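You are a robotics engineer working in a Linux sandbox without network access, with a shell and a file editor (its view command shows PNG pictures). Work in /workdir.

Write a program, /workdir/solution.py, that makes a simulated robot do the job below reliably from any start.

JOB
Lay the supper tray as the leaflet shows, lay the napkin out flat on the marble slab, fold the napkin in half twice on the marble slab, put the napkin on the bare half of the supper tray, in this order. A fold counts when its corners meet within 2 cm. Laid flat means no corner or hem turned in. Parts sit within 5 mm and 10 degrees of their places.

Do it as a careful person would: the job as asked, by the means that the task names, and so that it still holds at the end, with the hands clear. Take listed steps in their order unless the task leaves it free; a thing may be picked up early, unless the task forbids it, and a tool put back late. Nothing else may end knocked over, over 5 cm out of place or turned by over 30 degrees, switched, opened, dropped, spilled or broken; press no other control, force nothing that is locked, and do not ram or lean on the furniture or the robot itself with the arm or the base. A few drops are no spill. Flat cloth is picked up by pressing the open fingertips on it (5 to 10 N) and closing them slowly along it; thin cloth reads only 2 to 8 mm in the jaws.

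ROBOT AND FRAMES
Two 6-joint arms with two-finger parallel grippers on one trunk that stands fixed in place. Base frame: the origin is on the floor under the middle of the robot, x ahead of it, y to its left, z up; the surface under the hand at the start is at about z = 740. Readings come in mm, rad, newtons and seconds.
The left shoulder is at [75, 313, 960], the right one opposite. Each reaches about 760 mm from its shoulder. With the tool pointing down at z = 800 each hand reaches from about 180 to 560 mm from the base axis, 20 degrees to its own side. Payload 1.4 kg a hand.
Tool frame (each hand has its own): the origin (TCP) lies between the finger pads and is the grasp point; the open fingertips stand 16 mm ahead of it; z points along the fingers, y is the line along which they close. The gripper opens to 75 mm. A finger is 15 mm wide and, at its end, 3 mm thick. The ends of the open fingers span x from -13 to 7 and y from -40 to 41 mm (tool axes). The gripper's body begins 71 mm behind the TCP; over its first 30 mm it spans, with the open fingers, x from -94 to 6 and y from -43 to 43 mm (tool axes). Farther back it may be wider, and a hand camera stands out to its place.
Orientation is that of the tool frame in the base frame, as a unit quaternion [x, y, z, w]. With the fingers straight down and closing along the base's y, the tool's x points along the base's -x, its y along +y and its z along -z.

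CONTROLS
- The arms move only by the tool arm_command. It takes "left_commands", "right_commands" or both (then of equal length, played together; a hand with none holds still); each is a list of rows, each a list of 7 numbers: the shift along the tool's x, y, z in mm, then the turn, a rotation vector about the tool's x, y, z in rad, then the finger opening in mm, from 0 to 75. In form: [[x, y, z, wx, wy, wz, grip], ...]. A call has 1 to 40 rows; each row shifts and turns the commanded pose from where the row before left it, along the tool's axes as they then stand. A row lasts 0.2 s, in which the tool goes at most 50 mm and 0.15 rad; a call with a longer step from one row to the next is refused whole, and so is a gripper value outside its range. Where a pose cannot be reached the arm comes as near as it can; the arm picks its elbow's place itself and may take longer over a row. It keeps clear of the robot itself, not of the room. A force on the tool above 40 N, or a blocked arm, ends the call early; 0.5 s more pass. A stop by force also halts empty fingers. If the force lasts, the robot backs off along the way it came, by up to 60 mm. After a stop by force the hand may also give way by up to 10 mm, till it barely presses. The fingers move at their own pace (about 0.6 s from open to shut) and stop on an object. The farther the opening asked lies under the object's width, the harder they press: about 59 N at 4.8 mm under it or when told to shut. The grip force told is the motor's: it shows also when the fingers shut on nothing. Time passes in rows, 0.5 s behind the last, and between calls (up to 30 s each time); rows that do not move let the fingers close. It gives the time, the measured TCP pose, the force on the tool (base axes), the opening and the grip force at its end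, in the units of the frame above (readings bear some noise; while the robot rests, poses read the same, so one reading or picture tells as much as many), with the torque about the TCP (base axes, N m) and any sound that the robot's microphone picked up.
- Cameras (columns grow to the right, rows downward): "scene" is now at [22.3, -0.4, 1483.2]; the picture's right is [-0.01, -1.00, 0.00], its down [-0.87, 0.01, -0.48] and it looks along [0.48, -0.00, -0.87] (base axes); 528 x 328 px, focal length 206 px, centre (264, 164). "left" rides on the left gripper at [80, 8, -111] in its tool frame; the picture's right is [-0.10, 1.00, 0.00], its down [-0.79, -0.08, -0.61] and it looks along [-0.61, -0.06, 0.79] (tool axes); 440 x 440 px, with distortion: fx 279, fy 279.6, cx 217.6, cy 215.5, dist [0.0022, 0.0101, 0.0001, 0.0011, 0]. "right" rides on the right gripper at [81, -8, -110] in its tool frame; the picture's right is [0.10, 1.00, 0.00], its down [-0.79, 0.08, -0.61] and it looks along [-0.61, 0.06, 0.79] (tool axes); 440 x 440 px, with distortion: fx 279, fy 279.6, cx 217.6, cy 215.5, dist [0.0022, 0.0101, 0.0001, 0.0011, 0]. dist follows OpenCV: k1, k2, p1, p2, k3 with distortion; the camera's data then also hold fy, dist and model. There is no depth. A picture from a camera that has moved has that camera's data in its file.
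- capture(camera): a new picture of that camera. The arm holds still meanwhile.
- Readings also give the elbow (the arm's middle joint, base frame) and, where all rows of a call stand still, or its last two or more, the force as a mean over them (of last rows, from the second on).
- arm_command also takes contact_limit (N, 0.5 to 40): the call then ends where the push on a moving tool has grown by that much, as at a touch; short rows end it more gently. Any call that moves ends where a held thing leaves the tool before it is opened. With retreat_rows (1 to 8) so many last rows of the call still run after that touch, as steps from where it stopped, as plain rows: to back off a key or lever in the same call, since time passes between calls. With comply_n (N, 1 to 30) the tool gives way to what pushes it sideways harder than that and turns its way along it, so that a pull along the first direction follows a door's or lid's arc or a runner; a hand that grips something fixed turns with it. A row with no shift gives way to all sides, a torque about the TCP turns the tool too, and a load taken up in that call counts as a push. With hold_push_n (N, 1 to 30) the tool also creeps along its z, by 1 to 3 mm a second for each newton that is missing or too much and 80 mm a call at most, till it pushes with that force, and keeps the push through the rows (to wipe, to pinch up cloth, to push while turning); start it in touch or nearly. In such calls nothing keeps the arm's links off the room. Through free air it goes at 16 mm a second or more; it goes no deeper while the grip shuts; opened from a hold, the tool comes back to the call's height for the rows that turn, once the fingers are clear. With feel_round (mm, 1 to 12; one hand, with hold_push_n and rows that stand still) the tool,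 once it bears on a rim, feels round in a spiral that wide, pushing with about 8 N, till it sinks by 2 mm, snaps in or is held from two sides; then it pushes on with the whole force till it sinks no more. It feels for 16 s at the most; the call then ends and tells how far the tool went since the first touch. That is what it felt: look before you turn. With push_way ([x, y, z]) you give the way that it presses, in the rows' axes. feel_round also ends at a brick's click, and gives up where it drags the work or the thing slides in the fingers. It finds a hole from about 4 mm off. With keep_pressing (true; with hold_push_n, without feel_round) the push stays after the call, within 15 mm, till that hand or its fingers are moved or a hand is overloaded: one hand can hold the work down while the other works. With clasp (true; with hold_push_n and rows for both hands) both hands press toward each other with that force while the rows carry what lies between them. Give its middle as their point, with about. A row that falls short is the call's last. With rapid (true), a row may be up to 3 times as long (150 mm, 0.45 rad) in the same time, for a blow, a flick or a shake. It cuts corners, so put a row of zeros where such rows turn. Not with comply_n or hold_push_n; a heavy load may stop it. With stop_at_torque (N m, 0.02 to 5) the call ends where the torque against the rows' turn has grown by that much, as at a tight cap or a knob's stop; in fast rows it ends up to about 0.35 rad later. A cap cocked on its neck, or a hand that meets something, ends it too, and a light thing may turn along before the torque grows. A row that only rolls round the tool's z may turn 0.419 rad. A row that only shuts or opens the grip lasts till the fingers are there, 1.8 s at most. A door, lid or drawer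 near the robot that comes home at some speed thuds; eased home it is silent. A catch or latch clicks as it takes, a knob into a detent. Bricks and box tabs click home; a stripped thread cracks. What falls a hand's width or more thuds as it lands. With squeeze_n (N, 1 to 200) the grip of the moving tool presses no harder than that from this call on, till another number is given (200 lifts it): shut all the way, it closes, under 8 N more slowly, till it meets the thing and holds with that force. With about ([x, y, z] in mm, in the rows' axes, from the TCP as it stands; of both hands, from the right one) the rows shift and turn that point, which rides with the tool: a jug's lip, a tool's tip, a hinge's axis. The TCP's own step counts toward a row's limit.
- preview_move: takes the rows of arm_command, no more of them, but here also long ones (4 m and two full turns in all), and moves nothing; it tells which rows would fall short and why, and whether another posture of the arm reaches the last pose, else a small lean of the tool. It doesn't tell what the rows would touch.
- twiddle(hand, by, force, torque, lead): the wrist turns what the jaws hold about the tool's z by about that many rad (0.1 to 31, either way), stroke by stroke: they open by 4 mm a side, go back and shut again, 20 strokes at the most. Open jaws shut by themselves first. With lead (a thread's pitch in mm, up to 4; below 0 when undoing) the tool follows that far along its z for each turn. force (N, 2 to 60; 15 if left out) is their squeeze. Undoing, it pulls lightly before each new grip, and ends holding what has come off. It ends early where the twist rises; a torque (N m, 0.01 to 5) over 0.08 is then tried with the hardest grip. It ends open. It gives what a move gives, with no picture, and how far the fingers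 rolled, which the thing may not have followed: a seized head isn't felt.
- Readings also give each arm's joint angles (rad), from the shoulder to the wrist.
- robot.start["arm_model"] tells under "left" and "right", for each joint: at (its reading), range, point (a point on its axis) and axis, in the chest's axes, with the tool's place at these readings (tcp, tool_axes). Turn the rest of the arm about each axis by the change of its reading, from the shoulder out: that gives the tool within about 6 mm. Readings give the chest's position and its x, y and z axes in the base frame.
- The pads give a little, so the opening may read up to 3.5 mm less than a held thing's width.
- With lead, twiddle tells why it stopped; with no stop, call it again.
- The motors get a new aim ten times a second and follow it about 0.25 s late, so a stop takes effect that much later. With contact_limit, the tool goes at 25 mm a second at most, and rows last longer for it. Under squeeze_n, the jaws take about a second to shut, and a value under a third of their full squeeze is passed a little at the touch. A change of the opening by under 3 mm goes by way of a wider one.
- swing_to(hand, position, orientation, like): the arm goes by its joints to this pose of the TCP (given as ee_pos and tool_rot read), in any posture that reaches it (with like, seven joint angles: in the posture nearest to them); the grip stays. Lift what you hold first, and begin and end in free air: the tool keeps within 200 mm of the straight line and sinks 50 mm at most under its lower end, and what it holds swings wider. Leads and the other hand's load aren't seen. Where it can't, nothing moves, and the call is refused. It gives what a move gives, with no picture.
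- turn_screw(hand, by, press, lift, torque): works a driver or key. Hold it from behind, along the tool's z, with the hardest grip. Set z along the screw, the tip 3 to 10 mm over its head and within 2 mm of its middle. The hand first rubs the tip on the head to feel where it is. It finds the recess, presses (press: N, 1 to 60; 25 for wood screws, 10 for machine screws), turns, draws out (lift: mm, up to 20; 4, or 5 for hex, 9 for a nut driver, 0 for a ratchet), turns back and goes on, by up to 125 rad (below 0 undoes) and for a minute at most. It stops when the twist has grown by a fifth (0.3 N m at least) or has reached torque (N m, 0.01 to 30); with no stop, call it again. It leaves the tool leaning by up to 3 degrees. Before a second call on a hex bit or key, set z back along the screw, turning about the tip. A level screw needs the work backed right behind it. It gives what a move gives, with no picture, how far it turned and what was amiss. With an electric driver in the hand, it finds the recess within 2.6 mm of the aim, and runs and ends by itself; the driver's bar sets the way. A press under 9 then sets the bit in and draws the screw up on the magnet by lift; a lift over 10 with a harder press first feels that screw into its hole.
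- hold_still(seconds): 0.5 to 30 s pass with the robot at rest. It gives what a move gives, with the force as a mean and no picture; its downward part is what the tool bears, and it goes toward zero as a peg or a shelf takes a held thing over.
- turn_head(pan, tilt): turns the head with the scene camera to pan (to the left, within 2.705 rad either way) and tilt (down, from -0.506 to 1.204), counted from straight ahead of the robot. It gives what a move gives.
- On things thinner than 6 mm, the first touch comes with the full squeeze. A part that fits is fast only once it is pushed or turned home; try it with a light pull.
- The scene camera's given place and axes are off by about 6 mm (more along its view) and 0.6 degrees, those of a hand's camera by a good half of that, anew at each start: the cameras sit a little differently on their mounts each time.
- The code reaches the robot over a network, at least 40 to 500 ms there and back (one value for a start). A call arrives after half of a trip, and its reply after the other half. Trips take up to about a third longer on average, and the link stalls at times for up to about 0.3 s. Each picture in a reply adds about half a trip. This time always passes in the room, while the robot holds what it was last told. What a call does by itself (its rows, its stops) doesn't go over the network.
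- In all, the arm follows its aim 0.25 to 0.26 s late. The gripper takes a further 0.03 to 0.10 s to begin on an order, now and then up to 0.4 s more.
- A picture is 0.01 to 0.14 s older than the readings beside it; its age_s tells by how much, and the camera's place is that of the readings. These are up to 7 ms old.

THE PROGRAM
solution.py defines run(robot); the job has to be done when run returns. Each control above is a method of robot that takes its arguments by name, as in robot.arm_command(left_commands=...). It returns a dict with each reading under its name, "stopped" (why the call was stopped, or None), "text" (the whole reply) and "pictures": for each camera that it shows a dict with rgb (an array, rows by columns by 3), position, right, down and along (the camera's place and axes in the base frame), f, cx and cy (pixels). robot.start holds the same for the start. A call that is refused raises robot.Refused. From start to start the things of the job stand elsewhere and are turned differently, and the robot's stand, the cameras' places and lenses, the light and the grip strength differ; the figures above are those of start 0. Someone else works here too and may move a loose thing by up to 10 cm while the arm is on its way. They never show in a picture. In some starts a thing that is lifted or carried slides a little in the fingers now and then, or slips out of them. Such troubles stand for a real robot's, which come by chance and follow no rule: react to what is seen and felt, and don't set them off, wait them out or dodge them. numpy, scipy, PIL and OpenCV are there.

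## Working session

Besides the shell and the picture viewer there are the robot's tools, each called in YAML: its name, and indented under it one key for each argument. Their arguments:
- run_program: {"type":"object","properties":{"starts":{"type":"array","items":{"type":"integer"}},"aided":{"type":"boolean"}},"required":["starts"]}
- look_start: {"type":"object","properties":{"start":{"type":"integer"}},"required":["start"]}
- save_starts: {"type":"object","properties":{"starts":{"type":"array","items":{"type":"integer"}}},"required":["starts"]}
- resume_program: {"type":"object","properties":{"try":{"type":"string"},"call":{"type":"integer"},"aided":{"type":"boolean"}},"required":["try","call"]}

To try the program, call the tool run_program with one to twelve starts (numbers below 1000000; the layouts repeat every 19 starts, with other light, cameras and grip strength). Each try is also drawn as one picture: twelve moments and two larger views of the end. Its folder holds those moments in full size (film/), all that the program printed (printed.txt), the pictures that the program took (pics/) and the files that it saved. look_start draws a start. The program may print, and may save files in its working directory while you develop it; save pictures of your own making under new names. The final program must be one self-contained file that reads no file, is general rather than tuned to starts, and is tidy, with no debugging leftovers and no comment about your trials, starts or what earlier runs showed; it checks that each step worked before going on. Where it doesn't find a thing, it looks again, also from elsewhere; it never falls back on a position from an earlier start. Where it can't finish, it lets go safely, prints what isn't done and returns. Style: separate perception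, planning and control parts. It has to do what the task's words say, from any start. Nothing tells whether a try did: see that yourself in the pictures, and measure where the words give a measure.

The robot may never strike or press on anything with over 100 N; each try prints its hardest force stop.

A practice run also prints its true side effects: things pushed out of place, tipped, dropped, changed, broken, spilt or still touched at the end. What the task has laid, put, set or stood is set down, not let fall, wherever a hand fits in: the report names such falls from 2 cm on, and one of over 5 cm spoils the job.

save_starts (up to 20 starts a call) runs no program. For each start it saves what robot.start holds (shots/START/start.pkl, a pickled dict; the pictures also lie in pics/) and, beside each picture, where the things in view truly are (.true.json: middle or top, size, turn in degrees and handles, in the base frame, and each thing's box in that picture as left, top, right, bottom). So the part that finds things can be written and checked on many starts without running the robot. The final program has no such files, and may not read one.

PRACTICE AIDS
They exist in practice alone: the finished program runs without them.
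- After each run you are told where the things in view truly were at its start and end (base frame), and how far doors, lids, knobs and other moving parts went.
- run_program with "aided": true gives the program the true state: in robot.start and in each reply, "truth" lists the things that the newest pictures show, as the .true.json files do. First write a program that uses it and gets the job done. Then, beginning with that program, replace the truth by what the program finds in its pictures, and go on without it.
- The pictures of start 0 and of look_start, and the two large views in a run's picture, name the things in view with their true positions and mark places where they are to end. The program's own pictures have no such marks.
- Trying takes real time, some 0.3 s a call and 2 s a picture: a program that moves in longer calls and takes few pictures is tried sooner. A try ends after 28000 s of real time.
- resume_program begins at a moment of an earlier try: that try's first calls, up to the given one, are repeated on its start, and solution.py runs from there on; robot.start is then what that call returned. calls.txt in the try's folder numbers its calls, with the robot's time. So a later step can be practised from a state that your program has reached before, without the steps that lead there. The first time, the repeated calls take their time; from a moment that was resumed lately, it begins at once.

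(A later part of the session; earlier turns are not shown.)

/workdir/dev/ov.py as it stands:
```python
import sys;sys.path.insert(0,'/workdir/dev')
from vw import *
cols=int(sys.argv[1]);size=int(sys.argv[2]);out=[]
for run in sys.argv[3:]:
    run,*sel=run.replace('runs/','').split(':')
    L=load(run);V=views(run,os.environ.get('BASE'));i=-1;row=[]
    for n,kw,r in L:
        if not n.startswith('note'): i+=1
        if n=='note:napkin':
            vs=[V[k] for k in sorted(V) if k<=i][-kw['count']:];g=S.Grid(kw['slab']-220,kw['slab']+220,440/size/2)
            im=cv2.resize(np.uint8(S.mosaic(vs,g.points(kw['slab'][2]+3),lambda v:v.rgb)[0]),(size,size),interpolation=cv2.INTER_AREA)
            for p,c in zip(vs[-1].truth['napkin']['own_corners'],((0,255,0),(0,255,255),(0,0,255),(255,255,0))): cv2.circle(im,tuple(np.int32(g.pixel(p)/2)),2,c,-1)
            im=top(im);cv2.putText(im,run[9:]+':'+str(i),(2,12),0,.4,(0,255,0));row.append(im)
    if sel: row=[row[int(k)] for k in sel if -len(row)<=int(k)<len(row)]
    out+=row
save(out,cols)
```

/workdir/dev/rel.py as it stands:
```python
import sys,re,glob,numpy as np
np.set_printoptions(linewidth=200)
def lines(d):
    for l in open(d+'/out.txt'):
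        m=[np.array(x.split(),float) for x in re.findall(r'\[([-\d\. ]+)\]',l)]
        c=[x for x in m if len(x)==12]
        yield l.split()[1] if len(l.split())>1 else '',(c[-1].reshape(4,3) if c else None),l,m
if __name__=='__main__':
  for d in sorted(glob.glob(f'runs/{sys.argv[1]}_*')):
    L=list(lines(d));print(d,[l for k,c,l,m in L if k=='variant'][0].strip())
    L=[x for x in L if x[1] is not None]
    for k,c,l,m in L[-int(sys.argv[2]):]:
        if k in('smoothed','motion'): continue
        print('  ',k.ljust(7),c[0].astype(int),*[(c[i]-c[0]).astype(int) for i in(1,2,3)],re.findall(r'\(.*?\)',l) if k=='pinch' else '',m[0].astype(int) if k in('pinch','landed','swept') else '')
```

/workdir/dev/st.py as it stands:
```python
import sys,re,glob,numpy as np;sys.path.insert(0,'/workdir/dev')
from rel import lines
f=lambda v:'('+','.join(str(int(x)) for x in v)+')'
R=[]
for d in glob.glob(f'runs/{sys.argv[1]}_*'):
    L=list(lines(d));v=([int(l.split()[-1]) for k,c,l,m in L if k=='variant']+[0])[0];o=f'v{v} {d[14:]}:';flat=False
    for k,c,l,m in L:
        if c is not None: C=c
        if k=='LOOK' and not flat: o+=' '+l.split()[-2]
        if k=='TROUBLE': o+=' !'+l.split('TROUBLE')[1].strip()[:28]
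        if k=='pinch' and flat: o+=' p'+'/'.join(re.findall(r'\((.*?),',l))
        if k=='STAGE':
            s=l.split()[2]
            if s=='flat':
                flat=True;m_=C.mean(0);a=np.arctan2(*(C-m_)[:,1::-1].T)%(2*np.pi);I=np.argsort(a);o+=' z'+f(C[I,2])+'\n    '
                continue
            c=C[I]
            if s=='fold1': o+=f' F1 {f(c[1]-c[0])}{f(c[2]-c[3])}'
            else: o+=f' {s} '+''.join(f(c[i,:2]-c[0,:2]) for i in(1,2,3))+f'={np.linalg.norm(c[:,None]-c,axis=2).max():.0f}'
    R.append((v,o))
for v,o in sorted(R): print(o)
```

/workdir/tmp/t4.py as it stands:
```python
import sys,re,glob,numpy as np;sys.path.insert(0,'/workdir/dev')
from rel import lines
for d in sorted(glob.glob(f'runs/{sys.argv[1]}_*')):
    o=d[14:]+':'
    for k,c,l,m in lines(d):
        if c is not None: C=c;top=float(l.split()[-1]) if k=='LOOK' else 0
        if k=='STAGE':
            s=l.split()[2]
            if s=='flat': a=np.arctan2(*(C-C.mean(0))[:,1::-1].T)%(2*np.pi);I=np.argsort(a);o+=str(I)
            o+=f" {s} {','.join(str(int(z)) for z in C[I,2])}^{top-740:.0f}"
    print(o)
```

run_program:
  starts: [2,3,7,8,10,13,14,17,21,22,26,27]
  aided: true

```text
start 2: the program ran to its end; ended at 478 s after 211 calls; force stops 0; side effects: none; picture: runs/034_start2/film.png
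truly, at the start (base frame, mm): pudding cup middle [500.0, 589.0, 767.0], turned 71.0 degrees; cream bottle middle [296.0, 707.0, 790.0], turned -2.0 degrees; cinnamon shaker middle [398.0, 712.0, 769.0], turned -132.0 degrees; pudding spoon middle [220.0, 666.0, 765.0], turned -108.0 degrees; napkin middle [332.0, 313.0, 758.0], its own corners [[353.0, 391.0, 741.0], [363.0, 266.0, 741.0], [297.0, 211.0, 741.0], [220.0, 359.0, 741.0]], 32% lying open; marble slab top [365.0, 330.0, 740.0], turned -90.0 degrees; bare half of the supper tray top [286.0, 0.0, 748.0], turned -90.0 degrees; supper tray middle [350.0, 0.0, 752.0], turned -90.0 degrees; serving board middle [309.0, 633.0, 750.0], turned -108.0 degrees
truly, at the end (base frame, mm): pudding cup middle [500.0, 589.0, 767.0], turned 71.0 degrees; cream bottle middle [296.0, 707.0, 790.0], turned -2.0 degrees; cinnamon shaker middle [398.0, 712.0, 769.0], turned -132.0 degrees; pudding spoon middle [220.0, 666.0, 765.0], turned -108.0 degrees; napkin middle [271.0, 4.0, 752.0], its own corners [[316.0, 83.0, 749.0], [321.0, 82.0, 749.0], [311.0, 105.0, 749.0], [314.0, 90.0, 753.0]], 27% lying open; marble slab top [365.0, 330.0, 740.0], turned -90.0 degrees; bare half of the supper tray top [286.0, 0.0, 748.0], turned -90.0 degrees
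truly, parts that move: left lid clip turns from 0 (shut) to 70 (open) degrees: 70 at the start, 70 to 70 on the way, 70 at the end
real time 722 cpu 23

start 3: the program ran to its end; ended at 512 s after 212 calls; force stops 0; side effects: none; picture: runs/034_start3/film.png
truly, at the start (base frame, mm): pudding cup middle [571.0, 608.0, 767.0], turned 56.0 degrees; cream bottle middle [408.0, 746.0, 759.0], turned -171.0 degrees; cinnamon shaker middle [337.0, 726.0, 755.0], turned 12.0 degrees; pudding spoon middle [305.0, 595.0, 765.0], turned -79.0 degrees; napkin middle [382.0, 313.0, 758.0], its own corners [[403.0, 391.0, 741.0], [413.0, 266.0, 741.0], [347.0, 211.0, 741.0], [270.0, 359.0, 741.0]], 32% lying open; marble slab top [415.0, 330.0, 740.0], turned -90.0 degrees; bare half of the supper tray top [336.0, 0.0, 748.0], turned -90.0 degrees; supper tray middle [400.0, 0.0, 752.0], turned -90.0 degrees; serving board middle [399.0, 609.0, 750.0], turned -79.0 degrees
truly, at the end (base frame, mm): pudding cup middle [571.0, 608.0, 767.0], turned 56.0 degrees; cream bottle middle [408.0, 746.0, 759.0], turned -171.0 degrees; cinnamon shaker middle [337.0, 726.0, 755.0], turned 12.0 degrees; pudding spoon middle [305.0, 595.0, 765.0], turned -79.0 degrees; napkin middle [320.0, 11.0, 753.0], its own corners [[358.0, 105.0, 750.0], [351.0, 103.0, 751.0], [367.0, 99.0, 751.0], [366.0, 88.0, 759.0]], 25% lying open; marble slab top [415.0, 330.0, 740.0], turned -90.0 degrees; bare half of the supper tray top [336.0, 0.0, 748.0], turned -90.0 degrees
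truly, parts that move: left lid clip turns from 0 (shut) to 70 (open) degrees: 70 at the start, 70 to 70 on the way, 70 at the end; right lid clip turns from 0 (shut) to 70 (open) degrees: 70 at the start, 70 to 70 on the way, 70 at the end
real time 743 cpu 23

start 7: the program ran to its end; ended at 512 s after 214 calls; force stops 0; side effects: none; picture: runs/034_start7/film.png
truly, at the start (base frame, mm): pudding cup middle [439.0, 498.0, 777.0], turned -133.0 degrees; cream bottle middle [298.0, 679.0, 780.0], turned -99.0 degrees; cinnamon shaker middle [463.0, 596.0, 779.0], turned 175.0 degrees; pudding spoon middle [234.0, 567.0, 765.0], turned -92.0 degrees; napkin middle [332.0, 263.0, 758.0], its own corners [[353.0, 341.0, 741.0], [363.0, 216.0, 741.0], [296.0, 161.0, 741.0], [219.0, 309.0, 741.0]], 32% lying open; marble slab top [365.0, 280.0, 740.0], turned -90.0 degrees; bare half of the supper tray top [286.0, -50.0, 748.0], turned -90.0 degrees; supper tray middle [350.0, -50.0, 752.0], turned -90.0 degrees; serving board middle [328.0, 559.0, 750.0], turned -92.0 degrees
truly, at the end (base frame, mm): pudding cup middle [474.0, 498.0, 775.0], turned -119.0 degrees; cream bottle middle [298.0, 679.0, 780.0], turned -99.0 degrees; cinnamon shaker middle [463.0, 596.0, 779.0], turned 175.0 degrees; pudding spoon middle [234.0, 567.0, 765.0], turned -92.0 degrees; napkin middle [287.0, -66.0, 753.0], its own corners [[363.0, -9.0, 756.0], [296.0, -8.0, 750.0], [343.0, -9.0, 751.0], [336.0, -4.0, 764.0]], 25% lying open; marble slab top [365.0, 280.0, 740.0], turned -90.0 degrees; bare half of the supper tray top [286.0, -50.0, 748.0], turned -90.0 degrees
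truly, parts that move: left lid clip turns from 0 (shut) to 70 (open) degrees: 70 at the start, 70 to 70 on the way, 70 at the end
real time 775 cpu 22

start 8: the program ran to its end; ended at 272 s after 127 calls; force stops 0; side effects: none; picture: runs/034_start8/film.png
truly, at the start (base frame, mm): pudding cup middle [359.0, 544.0, 767.0], turned 29.0 degrees; cinnamon shaker middle [448.0, 400.0, 779.0], turned -92.0 degrees; pudding spoon middle [258.0, 385.0, 765.0], turned -85.0 degrees; napkin middle [332.0, 113.0, 758.0], its own corners [[353.0, 191.0, 741.0], [363.0, 66.0, 741.0], [297.0, 11.0, 741.0], [220.0, 159.0, 741.0]], 32% lying open; bare half of the supper tray top [286.0, -200.0, 748.0], turned -90.0 degrees; supper tray middle [350.0, -200.0, 752.0], turned -90.0 degrees; serving board middle [352.0, 391.0, 750.0], turned -85.0 degrees
truly, at the end (base frame, mm): pudding cup middle [359.0, 544.0, 767.0], turned 29.0 degrees; cream bottle middle [171.0, 486.0, 780.0], turned -167.0 degrees; cinnamon shaker middle [448.0, 400.0, 779.0], turned -92.0 degrees; pudding spoon middle [258.0, 385.0, 765.0], turned -85.0 degrees; napkin middle [388.0, 139.0, 742.0], its own corners [[539.0, 271.0, 743.0], [261.0, 299.0, 752.0], [233.0, 7.0, 741.0], [519.0, -11.0, 749.0]], 96% lying open; marble slab top [365.0, 130.0, 740.0], turned -90.0 degrees; bare half of the supper tray top [286.0, -200.0, 748.0], turned -90.0 degrees; serving board middle [352.0, 391.0, 750.0], turned -85.0 degrees; daisy pitcher middle [425.0, -598.0, 800.0], turned -90.0 degrees; coaster middle [275.0, -595.0, 743.0], turned -90.0 degrees; supper tray middle [350.0, -200.0, 752.0], turned -90.0 degrees; left lid clip middle [385.0, -710.0, 833.0],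 turned to 70.0 degrees (shut 0.0, open 70.0); supper tray leaflet middle [722.0, 110.0, 873.0], turned -109.0 degrees
truly, parts that move: left lid clip turns from 0 (shut) to 70 (open) degrees: 70 at the start, 70 to 70 on the way, 70 at the end
CRASH IndexError('list index out of range')
real time 410 cpu 16

start 10: the program ran to its end; ended at 517 s after 227 calls; force stops 0; side effects: none; picture: runs/034_start10/film.png
truly, at the start (base frame, mm): pudding cup middle [523.0, 489.0, 767.0], turned -138.0 degrees; cream bottle middle [343.0, 545.0, 790.0], turned 62.0 degrees; cinnamon shaker middle [371.0, 628.0, 769.0], turned -80.0 degrees; pudding spoon middle [264.0, 494.0, 765.0], turned -99.0 degrees; napkin middle [332.0, 213.0, 758.0], its own corners [[353.0, 291.0, 741.0], [363.0, 166.0, 741.0], [297.0, 111.0, 741.0], [220.0, 259.0, 741.0]], 32% lying open; marble slab top [365.0, 230.0, 740.0], turned -90.0 degrees; bare half of the supper tray top [286.0, -100.0, 748.0], turned -90.0 degrees; supper tray middle [350.0, -100.0, 752.0], turned -90.0 degrees; serving board middle [357.0, 475.0, 750.0], turned -99.0 degrees
truly, at the end (base frame, mm): pudding cup middle [523.0, 489.0, 767.0], turned -138.0 degrees; cream bottle middle [343.0, 545.0, 790.0], turned 62.0 degrees; cinnamon shaker middle [371.0, 628.0, 769.0], turned -80.0 degrees; pudding spoon middle [264.0, 494.0, 765.0], turned -99.0 degrees; napkin middle [280.0, -106.0, 755.0], its own corners [[300.0, -7.0, 749.0], [317.0, 0.0, 749.0], [312.0, -9.0, 766.0], [387.0, -158.0, 758.0]], 29% lying open; marble slab top [365.0, 230.0, 740.0], turned -90.0 degrees; bare half of the supper tray top [286.0, -100.0, 748.0], turned -90.0 degrees
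truly, parts that move: left lid clip turns from 0 (shut) to 70 (open) degrees: 70 at the start, 70 to 70 on the way, 70 at the end; little cooker dial turns from 0 (shut) to 180 (open) degrees: 0 at the start, 0 to 0 on the way, 0 at the end
real time 747 cpu 24

start 13: the program ran to its end; ended at 530 s after 228 calls; force stops 1, the hardest at 43 N; side effects: none; picture: runs/034_start13/film.png
truly, at the start (base frame, mm): pudding cup middle [396.0, 541.0, 777.0], turned 153.0 degrees; cream bottle middle [331.0, 447.0, 790.0], turned 67.0 degrees; cinnamon shaker middle [176.0, 541.0, 769.0], turned 83.0 degrees; pudding spoon middle [244.0, 503.0, 765.0], turned -87.0 degrees; napkin middle [332.0, 213.0, 758.0], its own corners [[353.0, 291.0, 741.0], [363.0, 166.0, 741.0], [297.0, 111.0, 741.0], [220.0, 259.0, 741.0]], 32% lying open; marble slab top [365.0, 230.0, 740.0], turned -90.0 degrees; bare half of the supper tray top [286.0, -100.0, 748.0], turned -90.0 degrees; supper tray middle [350.0, -100.0, 752.0], turned -90.0 degrees; serving board middle [339.0, 504.0, 750.0], turned -87.0 degrees; supper tray leaflet middle [689.0, 282.0, 873.0], turned -96.0 degrees
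truly, at the end (base frame, mm): pudding cup middle [396.0, 541.0, 777.0], turned 153.0 degrees; cream bottle middle [380.0, 467.0, 769.0], turned 118.0 degrees; cinnamon shaker middle [176.0, 541.0, 769.0], turned 83.0 degrees; pudding spoon middle [244.0, 503.0, 765.0], turned -87.0 degrees; napkin middle [391.0, 378.0, 751.0], its own corners [[458.0, 386.0, 741.0], [404.0, 390.0, 748.0], [483.0, 479.0, 770.0], [461.0, 385.0, 742.0]], 30% lying open; marble slab top [365.0, 230.0, 740.0], turned -90.0 degrees; bare half of the supper tray top [286.0, -100.0, 748.0], turned -90.0 degrees; supper tray middle [350.0, -100.0, 752.0], turned -90.0 degrees; daisy pitcher middle [425.0, -498.0, 800.0], turned -90.0 degrees; coaster middle [275.0, -495.0, 743.0], turned -90.0 degrees; left lid clip middle [385.0, -610.0, 833.0], turned to 70.0 degrees (shut 0.0, open 70.0); little crock middle [385.0, -720.0, 811.0], turned -90.0 degrees; little cooker dial middle [283.0, -720.0, 777.0], turned to 0.0 degrees (shut 0.0, open 180.0); little slow cooker middle [357.0, -720.0, 788.0], turned -90.0 degrees
truly, parts that move: left lid clip turns from 0 (shut) to 70 (open) degrees: 70 at the start, 70 to 70 on the way, 70 at the end; little cooker dial turns from 0 (shut) to 180 (open) degrees: 0 at the start, 0 to 0 on the way, 0 at the end
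CRASH Trouble('the napkin is not in view')
real time 732 cpu 25

start 14: the program ran to its end; ended at 481 s after 199 calls; force stops 0; side effects: none; picture: runs/034_start14/film.png
truly, at the start (base frame, mm): pudding cup middle [367.0, 590.0, 777.0], turned -175.0 degrees; cream bottle middle [495.0, 648.0, 759.0], turned 96.0 degrees; cinnamon shaker middle [503.0, 511.0, 769.0], turned -60.0 degrees; pudding spoon middle [217.0, 576.0, 765.0], turned -83.0 degrees; napkin middle [332.0, 263.0, 758.0], its own corners [[353.0, 341.0, 741.0], [363.0, 216.0, 741.0], [297.0, 161.0, 741.0], [220.0, 309.0, 741.0]], 32% lying open; marble slab top [365.0, 280.0, 740.0], turned -90.0 degrees; bare half of the supper tray top [286.0, -50.0, 748.0], turned -90.0 degrees; supper tray middle [350.0, -50.0, 752.0], turned -90.0 degrees; serving board middle [311.0, 584.0, 750.0], turned -83.0 degrees
truly, at the end (base frame, mm): pudding cup middle [367.0, 590.0, 777.0], turned -175.0 degrees; cream bottle middle [495.0, 648.0, 759.0], turned 96.0 degrees; cinnamon shaker middle [503.0, 511.0, 769.0], turned -60.0 degrees; pudding spoon middle [217.0, 576.0, 765.0], turned -83.0 degrees; napkin middle [286.0, -67.0, 753.0], its own corners [[343.0, 2.0, 751.0], [353.0, 6.0, 749.0], [329.0, 8.0, 751.0], [339.0, 9.0, 757.0]], 25% lying open; marble slab top [365.0, 280.0, 740.0], turned -90.0 degrees; bare half of the supper tray top [286.0, -50.0, 748.0], turned -90.0 degrees
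truly, parts that move: left lid clip turns from 0 (shut) to 70 (open) degrees: 70 at the start, 70 to 70 on the way, 70 at the end
real time 668 cpu 23

start 17: the program ran to its end; ended at 654 s after 270 calls; force stops 0; side effects: none; picture: runs/034_start17/film.png
truly, at the start (base frame, mm): pudding cup middle [427.0, 599.0, 767.0], turned -156.0 degrees; cream bottle middle [531.0, 471.0, 790.0], turned 18.0 degrees; cinnamon shaker middle [311.0, 361.0, 769.0], turned -157.0 degrees; pudding spoon middle [311.0, 491.0, 765.0], turned -91.0 degrees; napkin middle [382.0, 163.0, 758.0], its own corners [[403.0, 241.0, 741.0], [413.0, 116.0, 741.0], [347.0, 61.0, 741.0], [270.0, 209.0, 741.0]], 32% lying open; marble slab top [415.0, 180.0, 740.0], turned -90.0 degrees; bare half of the supper tray top [336.0, -150.0, 748.0], turned -90.0 degrees; supper tray middle [400.0, -150.0, 752.0], turned -90.0 degrees; serving board middle [406.0, 486.0, 750.0], turned -91.0 degrees; supper tray leaflet middle [751.0, 83.0, 873.0], turned -85.0 degrees
truly, at the end (base frame, mm): pudding cup middle [427.0, 599.0, 767.0], turned -156.0 degrees; cream bottle middle [531.0, 471.0, 790.0], turned 17.0 degrees; cinnamon shaker middle [256.0, 395.0, 755.0], turned 48.0 degrees; pudding spoon middle [311.0, 492.0, 765.0], turned -91.0 degrees; napkin middle [335.0, -151.0, 753.0], its own corners [[366.0, -59.0, 751.0], [379.0, -56.0, 749.0], [355.0, -32.0, 764.0], [441.0, -177.0, 758.0]], 31% lying open; marble slab top [415.0, 180.0, 740.0], turned -90.0 degrees; bare half of the supper tray top [336.0, -150.0, 748.0], turned -90.0 degrees
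truly, parts that move: left lid clip turns from 0 (shut) to 70 (open) degrees: 70 at the start, 70 to 70 on the way, 70 at the end
real time 825 cpu 24

start 21: the program ran to its end; ended at 481 s after 211 calls; force stops 0; side effects: none; picture: runs/034_start21/film.png
truly, at the start (base frame, mm): pudding cup middle [499.0, 589.0, 767.0], turned 72.0 degrees; cream bottle middle [296.0, 707.0, 790.0], turned -2.0 degrees; cinnamon shaker middle [398.0, 713.0, 769.0], turned -132.0 degrees; pudding spoon middle [219.0, 666.0, 765.0], turned -108.0 degrees; napkin middle [332.0, 313.0, 758.0], its own corners [[353.0, 391.0, 741.0], [363.0, 266.0, 741.0], [296.0, 211.0, 741.0], [219.0, 359.0, 741.0]], 32% lying open; marble slab top [365.0, 330.0, 740.0], turned -90.0 degrees; bare half of the supper tray top [286.0, 0.0, 748.0], turned -90.0 degrees; supper tray middle [350.0, 0.0, 752.0], turned -90.0 degrees; serving board middle [309.0, 633.0, 750.0], turned -108.0 degrees
truly, at the end (base frame, mm): pudding cup middle [499.0, 589.0, 767.0], turned 72.0 degrees; cream bottle middle [296.0, 707.0, 790.0], turned -2.0 degrees; cinnamon shaker middle [398.0, 713.0, 769.0], turned -132.0 degrees; pudding spoon middle [219.0, 666.0, 765.0], turned -108.0 degrees; napkin middle [265.0, -1.0, 753.0], its own corners [[313.0, 75.0, 749.0], [317.0, 79.0, 749.0], [306.0, 95.0, 749.0], [304.0, 88.0, 751.0]], 26% lying open; bare half of the supper tray top [286.0, 0.0, 748.0], turned -90.0 degrees
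truly, parts that move: left lid clip turns from 0 (shut) to 70 (open) degrees: 70 at the start, 70 to 70 on the way, 70 at the end
real time 729 cpu 23

start 22: the program ran to its end; ended at 495 s after 199 calls; force stops 0; side effects: none; picture: runs/034_start22/film.png
truly, at the start (base frame, mm): pudding cup middle [571.0, 608.0, 767.0], turned 56.0 degrees; cream bottle middle [408.0, 746.0, 759.0], turned -171.0 degrees; cinnamon shaker middle [337.0, 726.0, 755.0], turned 12.0 degrees; pudding spoon middle [305.0, 595.0, 765.0], turned -79.0 degrees; napkin middle [382.0, 313.0, 758.0], its own corners [[403.0, 391.0, 741.0], [413.0, 266.0, 741.0], [347.0, 211.0, 741.0], [270.0, 359.0, 741.0]], 32% lying open; marble slab top [415.0, 330.0, 740.0], turned -90.0 degrees; bare half of the supper tray top [336.0, 0.0, 748.0], turned -90.0 degrees; supper tray middle [400.0, 0.0, 752.0], turned -90.0 degrees; serving board middle [399.0, 609.0, 750.0], turned -79.0 degrees
truly, at the end (base frame, mm): pudding cup middle [571.0, 608.0, 767.0], turned 56.0 degrees; cream bottle middle [408.0, 746.0, 759.0], turned -171.0 degrees; cinnamon shaker middle [337.0, 726.0, 755.0], turned 12.0 degrees; pudding spoon middle [305.0, 595.0, 765.0], turned -79.0 degrees; napkin middle [357.0, 294.0, 744.0], its own corners [[467.0, 455.0, 741.0], [294.0, 400.0, 741.0], [240.0, 179.0, 776.0], [496.0, 168.0, 746.0]], 73% lying open; marble slab top [415.0, 330.0, 740.0], turned -90.0 degrees; bare half of the supper tray top [336.0, 0.0, 748.0], turned -90.0 degrees; left lid clip middle [435.0, -510.0, 833.0], turned to 70.0 degrees (shut 0.0, open 70.0); coaster middle [325.0, -395.0, 743.0], turned -90.0 degrees; daisy pitcher middle [475.0, -398.0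, 800.0], turned -90.0 degrees; little cooker dial middle [333.0, -620.0, 777.0], turned to 0.0 degrees (shut 0.0, open 180.0); little crock middle [435.0, -620.0, 811.0], turned -90.0 degrees; little slow cooker middle [407.0, -620.0, 788.0], turned -90.0 degrees; serving board middle [399.0, 609.0, 750.0], turned -79.0 degrees; right lid clip middle [435.0, -730.0, 833.0], turned to 70.0 degrees (shut 0.0, open 70.0); supper tray middle [400.0, 0.0, 752.0], turned -90.0 degrees
truly, parts that move: left lid clip turns from 0 (shut) to 70 (open) degrees: 70 at the start, 70 to 70 on the way, 70 at the end; little cooker dial turns from 0 (shut) to 180 (open) degrees: 0 at the start, 0 to 0 on the way, 0 at the end; right lid clip turns from 0 (shut) to 70 (open) degrees: 70 at the start, 70 to 70 on the way, 70 at the end
CRASH Trouble("the napkin doesn't lie flat")
real time 708 cpu 22

start 26: the program ran to its end; ended at 413 s after 187 calls; force stops 0; side effects: none; picture: runs/034_start26/film.png
truly, at the start (base frame, mm): pudding cup middle [439.0, 498.0, 777.0], turned -133.0 degrees; cream bottle middle [298.0, 679.0, 780.0], turned -99.0 degrees; cinnamon shaker middle [463.0, 596.0, 779.0], turned 175.0 degrees; pudding spoon middle [234.0, 567.0, 765.0], turned -92.0 degrees; napkin middle [332.0, 263.0, 758.0], its own corners [[353.0, 341.0, 741.0], [363.0, 216.0, 741.0], [296.0, 161.0, 741.0], [219.0, 309.0, 741.0]], 32% lying open; marble slab top [365.0, 280.0, 740.0], turned -90.0 degrees; bare half of the supper tray top [286.0, -50.0, 748.0], turned -90.0 degrees; supper tray middle [350.0, -50.0, 752.0], turned -90.0 degrees; serving board middle [328.0, 559.0, 750.0], turned -92.0 degrees
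truly, at the end (base frame, mm): pudding cup middle [439.0, 498.0, 777.0], turned -133.0 degrees; cinnamon shaker middle [463.0, 596.0, 779.0], turned 175.0 degrees; napkin middle [336.0, 309.0, 741.0], its own corners [[486.0, 451.0, 744.0], [203.0, 459.0, 756.0], [190.0, 168.0, 741.0], [474.0, 164.0, 748.0]], 99% lying open; marble slab top [365.0, 280.0, 740.0], turned -90.0 degrees; daisy pitcher middle [425.0, -448.0, 800.0], turned -90.0 degrees; left lid clip middle [385.0, -560.0, 833.0], turned to 70.0 degrees (shut 0.0, open 70.0); coaster middle [275.0, -445.0, 743.0], turned -90.0 degrees; supper tray leaflet middle [689.0, 327.0, 873.0], turned -75.0 degrees; little crock middle [385.0, -670.0, 811.0], turned -90.0 degrees; supper tray middle [350.0, -50.0, 752.0], turned -90.0 degrees; little cooker dial middle [283.0, -670.0, 777.0], turned to 0.0 degrees (shut 0.0, open 180.0); little slow cooker middle [357.0, -670.0, 788.0], turned -90.0 degrees
truly, parts that move: left lid clip turns from 0 (shut) to 70 (open) degrees: 70 at the start, 70 to 70 on the way, 70 at the end; little cooker dial turns from 0 (shut) to 180 (open) degrees: 0 at the start, 0 to 0 on the way, 0 at the end
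CRASH IndexError('list index out of range')
real time 520 cpu 20

start 27: the program ran to its end; ended at 450 s after 202 calls; force stops 0; side effects: none; picture: runs/034_start27/film.png
truly, at the start (base frame, mm): pudding cup middle [359.0, 544.0, 767.0], turned 29.0 degrees; cinnamon shaker middle [448.0, 400.0, 779.0], turned -92.0 degrees; pudding spoon middle [258.0, 385.0, 765.0], turned -85.0 degrees; napkin middle [332.0, 113.0, 758.0], its own corners [[353.0, 191.0, 741.0], [363.0, 66.0, 741.0], [297.0, 11.0, 741.0], [220.0, 159.0, 741.0]], 32% lying open; marble slab top [365.0, 130.0, 740.0], turned -90.0 degrees; bare half of the supper tray top [286.0, -200.0, 748.0], turned -90.0 degrees; supper tray middle [350.0, -200.0, 752.0], turned -90.0 degrees; serving board middle [352.0, 391.0, 750.0], turned -85.0 degrees
truly, at the end (base frame, mm): pudding cup middle [359.0, 544.0, 767.0], turned 29.0 degrees; cream bottle middle [171.0, 486.0, 780.0], turned -167.0 degrees; cinnamon shaker middle [448.0, 400.0, 779.0], turned -92.0 degrees; pudding spoon middle [258.0, 385.0, 765.0], turned -85.0 degrees; napkin middle [279.0, -238.0, 754.0], its own corners [[357.0, -187.0, 750.0], [258.0, -232.0, 751.0], [364.0, -180.0, 757.0], [353.0, -192.0, 759.0]], 23% lying open; marble slab top [365.0, 130.0, 740.0], turned -90.0 degrees; bare half of the supper tray top [286.0, -200.0, 748.0], turned -90.0 degrees
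truly, parts that move: left lid clip turns from 0 (shut) to 70 (open) degrees: 70 at the start, 70 to 70 on the way, 70 at the end
real time 683 cpu 22
```

```bash
cd /workdir; python3 dev/st.py 034; python3 tmp/t4.py 034; grep -h TROUBLE runs/034_*/out.txt | cut -c1-150
```

```text
v0 27: 0.32 0.45 0.89 0.96 0.96 z(6,17,1,19)
     p1.6/1.6 F1 (-79,-56,-3)(23,3,2) F1 (-73,-65,1)(16,4,0) p2.2 fold2 (-72,-73)(8,13)(-2,-1)=118 ironed (-67,-82)(4,11)(-2,-1)=118 p2.9 tray (-99,-45)(7,7)(-4,-5)=118
v1 8: 0.32 0.45 0.84 0.96 0.96 z(3,12,1,9)
     !the napkin can't be reached  !the napkin can't be reached  !the napkin can't be reached 
v2 3: 0.32 0.42 0.85 0.89 0.95 0.96 z(8,14,1,13)
     p2.0/1.6 F1 (-41,-10,26)(-41,-5,-1) F1 (-5,1,4)(15,6,-3) p2.4 fold2 (-5,-1)(11,-3)(4,-14)=17 ironed (-4,0)(12,-4)(7,-12)=18 p2.0 tray (-7,-2)(9,-6)(8,-17)=23
v3 21: 0.32 0.41 0.94 0.97 0.97 z(9,13,4,10)
     p1.6/1.0 F1 (6,10,-2)(18,11,2) F1 (5,10,-1)(17,12,1) p2.2 fold2 (6,8)(-3,32)(-13,23)=32 ironed (6,7)(-3,32)(-10,24)=32 p2.2 tray (4,4)(-7,20)(-9,13)=21
v4 10: 0.32 0.43 0.94 !the fingers closed on nothin 0.94 0.96 0.96 z(3,16,12,21)
     p1.6/1.9 F1 (18,0,8)(26,11,-10) F1 (13,-2,-1)(30,1,-6) p1.6 fold2 (17,3)(16,-18)(51,-181)=188 ironed (7,-1)(15,-17)(50,-162)=170 p2.2 tray (17,7)(12,-2)(87,-151)=175
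v5 7: 0.32 0.39 0.85 0.95 0.96 z(17,14,3,14)
     p1.6/1.9 F1 (-77,-4,-13)(-28,2,-3) F1 (-71,-4,-3)(22,11,7) p2.2 fold2 (-69,1)(-15,4)(-34,9)=70 ironed (-67,7)(-18,4)(-28,13)=68 p2.6 tray (-67,1)(-20,0)(-27,5)=67
v6 13: 0.32 0.45 !the napkin slipped, or a han 0.81 0.77 0.9 !the napkin can't be reached  0.9 0.94 0.96 z(1,13,7,18)
     p1.6/2.2 F1 (-9,-6,27)(-30,-12,-13) F1 (2,3,1)(13,3,-3) p2.1 fold2 (3,0)(22,91)(-55,2)=120 !stroke the napkin can't be r !stroke the napkin can't be r ironed (3,0)(22,91)(-55,2)=120 !the fingers closed on nothin
v7 22: 0.32 0.41 0.76 0.88 0.91 !the napkin can't be reached  0.91 0.84 0.85 0.85 0.73
v8 26: 0.32 0.44 0.87 0.96 0.95 z(5,15,2,8)
     !the fingers closed on nothin !a hand was stopped [None, No !the fingers closed on nothin
v9 17: 0.32 0.46 !the fingers closed on nothin 0.46 !the fingers closed on nothin 0.48 !a hand was stopped ['stopped 0.5 0.82 0.96 0.96 z(3,12,4,10)
     p1.5/1.9 F1 (8,-17,27)(-56,-1,-5) F1 (20,-4,-2)(17,4,19) p1.9 fold2 (20,-7)(-31,0)(30,-149)=161 ironed (20,-6)(-8,20)(39,-141)=168 p3.0 tray (13,3)(-11,27)(75,-118)=169
v10 2: 0.32 0.4 0.87 0.96 0.97 z(4,14,1,16)
     p1.6/1.9 F1 (6,0,-2)(0,1,2) F1 (7,1,-1)(0,3,1) p2.5 fold2 (7,0)(0,27)(-7,6)=28 ironed (7,0)(1,28)(-3,11)=29 p2.1 tray (5,-1)(-5,22)(-2,7)=25
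v11 14: 0.32 0.46 0.94 0.97 0.98 z(5,13,7,7)
     p1.7/2.0 F1 (12,6,-4)(10,10,13) F1 (12,7,-3)(11,11,13) p2.9 fold2 (13,7)(-12,12)(-12,-1)=29 ironed (12,6)(-11,13)(-4,14)=24 p2.3 tray (10,4)(-14,6)(-4,7)=24
10:[0 1 2 3] flat 3,16,12,21^21 fold1 1,9,1,11^16 fold1 2,1,1,7^14 fold2 1,1,11,1^30 ironed 1,2,20,1^30 tray 9,9,26,18^36
13:[0 3 2 1] flat 1,13,7,18^18 fold1 1,28,6,19^28 fold1 1,2,4,7^16 fold2 1,2,31,9^76 ironed 1,2,31,9^76
14:[0 1 2 3] flat 5,13,7,7^13 fold1 5,1,19,6^21 fold1 4,1,19,6^24 fold2 2,1,8,14^38 ironed 2,1,1,8^33 tray 11,9,11,17^37
17:[0 1 2 3] flat 3,12,4,10^12 fold1 3,30,4,9^30 fold1 3,1,24,5^24 fold2 3,1,5,1^31 ironed 1,1,1,1^36 tray 11,9,24,18^32
2:[0 1 2 3] flat 4,14,1,16^16 fold1 3,1,11,9^22 fold1 2,1,10,9^22 fold2 1,1,1,4^28 ironed 1,1,1,4^27 tray 9,9,9,13^32
21:[0 1 2 3] flat 9,13,4,10^13 fold1 3,1,8,6^22 fold1 2,1,7,6^22 fold2 1,1,2,3^32 ironed 1,1,1,3^30 tray 9,9,9,11^38
22:
26:[0 1 2 3] flat 5,15,2,8^15
27:[0 1 2 3] flat 6,17,1,19^19 fold1 7,4,14,12^22 fold1 7,8,4,4^19 fold2 5,3,12,12^47 ironed 3,2,15,13^43 tray 10,11,17,19^39
3:[0 1 2 3] flat 8,14,1,13^15 fold1 7,33,10,11^33 fold1 2,6,5,8^22 fold2 2,6,7,11^49 ironed 2,4,5,12^34 tray 10,11,11,19^42
7:[0 1 2 3] flat 17,14,3,14^17 fold1 19,6,5,8^20 fold1 12,9,14,7^18 fold2 11,2,7,15^23 ironed 9,2,4,11^23 tray 16,10,11,24^31
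8:[0 1 2 3] flat 3,12,1,9^12
89 TROUBLE the fingers closed on nothing [None, None]
68 TROUBLE the napkin slipped, or a hand was stopped ['stopped in row 38 (left hand): the force on the tool passed its limit at 43 N (the readings are
117 TROUBLE the napkin can't be reached there [None, None]
214 TROUBLE stroke the napkin can't be reached there
215 TROUBLE stroke the napkin can't be reached there
223 TROUBLE the fingers closed on nothing [None, None]
62 TROUBLE the fingers closed on nothing [None, None]
80 TROUBLE the fingers closed on nothing [None, None]
98 TROUBLE a hand was stopped ['stopped in row 5 (right hand): the held thing left the tool; the commanded pose is now the measured one', 'stopped in 
121 TROUBLE the napkin can't be reached there [None, None]
133 TROUBLE the fingers closed on nothing [None, None]
151 TROUBLE a hand was stopped [None, None]
171 TROUBLE the fingers closed on nothing [None, None]
115 TROUBLE the napkin can't be reached there [None, None]
119 TROUBLE the napkin can't be reached there [None, None]
123 TROUBLE the napkin can't be reached there [None, None]
```

```bash
cd /workdir && for s in 27 3 21 10 7 13 17 2 14; do echo == $s; grep -A30 'STAGE flat' runs/034_start$s/out.txt | grep -v STAGE | awk '/pinch/{n++} n==1' | grep -E 'pinch|watch|landed|opened' | cut -c1-150; done; python3 dev/ov.py 6 300 034_start27:-6:-5:-4 034_start3:-6:-5:-4 034_start21:-6:-5:-3 034_start10:-6:-5:-3 034_start7:-6:-5:-4 034_start17:-6:-5:-3 034_start2:-6:-5:-3 034_start14:-6:-5:-3
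```

```text
== 27
123 pinch [(1.6, -89, 10), (1.6, 96, 0)] [272 256  11 295  11  10] [522 303   6 274 267  30 298  -3  16 546  24  19] 0.9 770.0
126 watch [179. 192.] [464 296   5 274 273 156 304  -5 144 487  20  19] [274 263 139 300   8 139]
129 watch [46. 61.] [465 296   5 399 289  88 441  17  80 486  20  19] [398 279  71 438  33  76]
133 landed [420 283  66 455  33  68] [465 296   5 420 292  83 458  18  73 486  20  19] 0.45 823.0
134 opened [465 297   7 386 241   4 515  21  14 492  18  12] 0.47 762.0
== 3
141 pinch [(2.0, 88, 0), (1.6, 94, 5)] [268 406  12 282 152  10] [508 454   7 269 413  32 284 141  10 538 171  14] 0.86 773.0
144 watch [176. 166.] [423 466   6 262 419 159 287 144 141 470 187  13] [263 411 140 285 152 141]
147 watch [45. 51.] [430 469   7 360 454  65 417 185  45 461 187  12] [360 447  46 414 195  48]
150 landed [389 456  41 428 201  41] [435 471   7 389 461  59 430 190  38 460 188  12] 0.47 800.0
151 opened [435 471   7 394 461  33 418 181  10 459 186  11] 0.48 773.0
== 21
132 pinch [(1.6, 92, 0), (1.0, 90, 4)] [268 413  11 271 158   6] [517 442   9 271 415  33 275 138   8 541 160  10] 0.91 773.0
135 watch [193. 198.] [461 439   9 268 421 160 279 142 136 480 159  10] [264 419 139 275 160 135]
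138 watch [53. 63.] [462 440   9 404 436  67 422 157  44 476 160   9] [400 434  47 417 177  47]
143 landed [436 441  42 450 183  43] [467 442   9 440 442  62 454 162  41 476 161   9] 0.47 802.0
144 opened [467 445   3 473 455   1 496 171   8 478 160   6] 0.5 762.0
== 10
151 pinch [(1.6, 89, -15), (1.9, 94, 0)] [242 324  14 256  81   8] [485 375   2 243 344  27 258  76  26 507 101  21] 0.88 774.0
154 watch [174. 174.] [408 381   2 236 350 153 262  78 155 433 107  20] [238 330 141 261  82 140]
157 watch [52. 63.] [413 382   2 338 370  85 374 100  85 427 107  20] [339 352  74 375 107  69]
160 landed [364 358  67 387 109  62] [413 382   2 362 375  80 387 102  78 427 106  21] 0.43 826.0
161 opened [413 382   1 431 382   9 460 109   1 434  98  11] 0.53 756.0
== 7
136 pinch [(1.6, 86, -4), (1.9, 89, 5)] [266 410  10 257 161  11] [508 422  17 267 415  29 259 145  15 512 145  15] 0.88 769.0
139 watch [184. 173.] [449 404  17 267 419 157 259 139 141 439 130  15] [265 413 139 257 155 140]
142 watch [57. 49.] [447 404  17 392 410  89 386 131  68 440 129  14] [390 405  71 385 147  68]
145 landed [415 405  66 411 146  63] [447 404  17 415 410  84 411 129  63 440 129  13] 0.43 824.0
146 opened [446 402  19 369 398   6 413 129   5 441 127   8] 0.44 760.0
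== 13
165 pinch [(1.6, 83, 0), (2.2, 87, 5)] [274 391  11 259 134  10] [527 396   1 506 117  17 260 113  17 273 408  28] 0.87 768.0
168 watch [183. 191.] [465 399   1 445 123  18 264 117 150 267 415 154] [268 396 138 263 136 144]
171 watch [46. 50.] [460 399   1 445 123  17 396 113  51 410 407  62] [410 390  46 396 134  47]
174 landed [426 390  40 421 132  41] [460 399   1 445 123  18 420 111  44 426 407  56] 0.47 799.0
175 opened [460 399   1 444 123  19 414 111   6 451 393  28] 0.48 768.0
== 17
188 pinch [(1.5, 90, -4), (1.9, 91, 15)] [273 297  12 281  90  13] [530 350   3 275 334  31 274  51  20 536  65  10] 0.88 776.0
191 watch [180. 197.] [470 338   3 271 339 157 275  51 151 466  54  10] [269 302 139 284  89 141]
194 watch [44. 56.] [466 339   3 414 334  89 407  48  88 467  54  10] [412 299  71 414  89  75]
199 landed [432 296  65 436  87  64] [466 339   3 432 333  82 428  47  75 467  54  10] 0.42 826.0
200 opened [466 339   3 474 322  30 412  53   4 468  54   9] 0.43 770.0
== 2
132 pinch [(1.6, 98, -9), (1.9, 94, 9)] [264 397  12 273 179   9] [510 444   4 265 406  41 274 138  22 531 163  16] 0.89 781.0
135 watch [201. 193.] [452 445   5 265 411 167 274 139 152 477 167  16] [261 402 140 275 179 141]
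138 watch [56. 52.] [454 445   5 392 429  76 416 157  52 476 166  15] [389 420  48 418 200  49]
143 landed [415 424  42 439 201  40] [455 445   5 418 432  70 436 157  40 476 166  14] 0.48 810.0
144 opened [455 446   3 461 446   1 479 165  11 479 164   9] 0.5 762.0
== 14
125 pinch [(1.7, 92, -4), (2.0, 96, 14)] [268 380  10 282 173   8] [517 439   5 267 412  28 270 136   8 546 155   7] 0.91 768.0
128 watch [197. 184.] [457 418   5 265 420 148 273 134 145 477 135   7] [263 385 137 284 171 145]
131 watch [63. 52.] [455 418   5 398 419  57 414 131  43 477 135   7] [395 387  46 414 174  48]
134 landed [430 389  41 449 178  43] [455 418   5 434 422  52 447 137  33 477 135   7] 0.46 799.0
135 opened [455 419   5 467 425   1 488 143  19 478 133   6] 0.5 761.0
```

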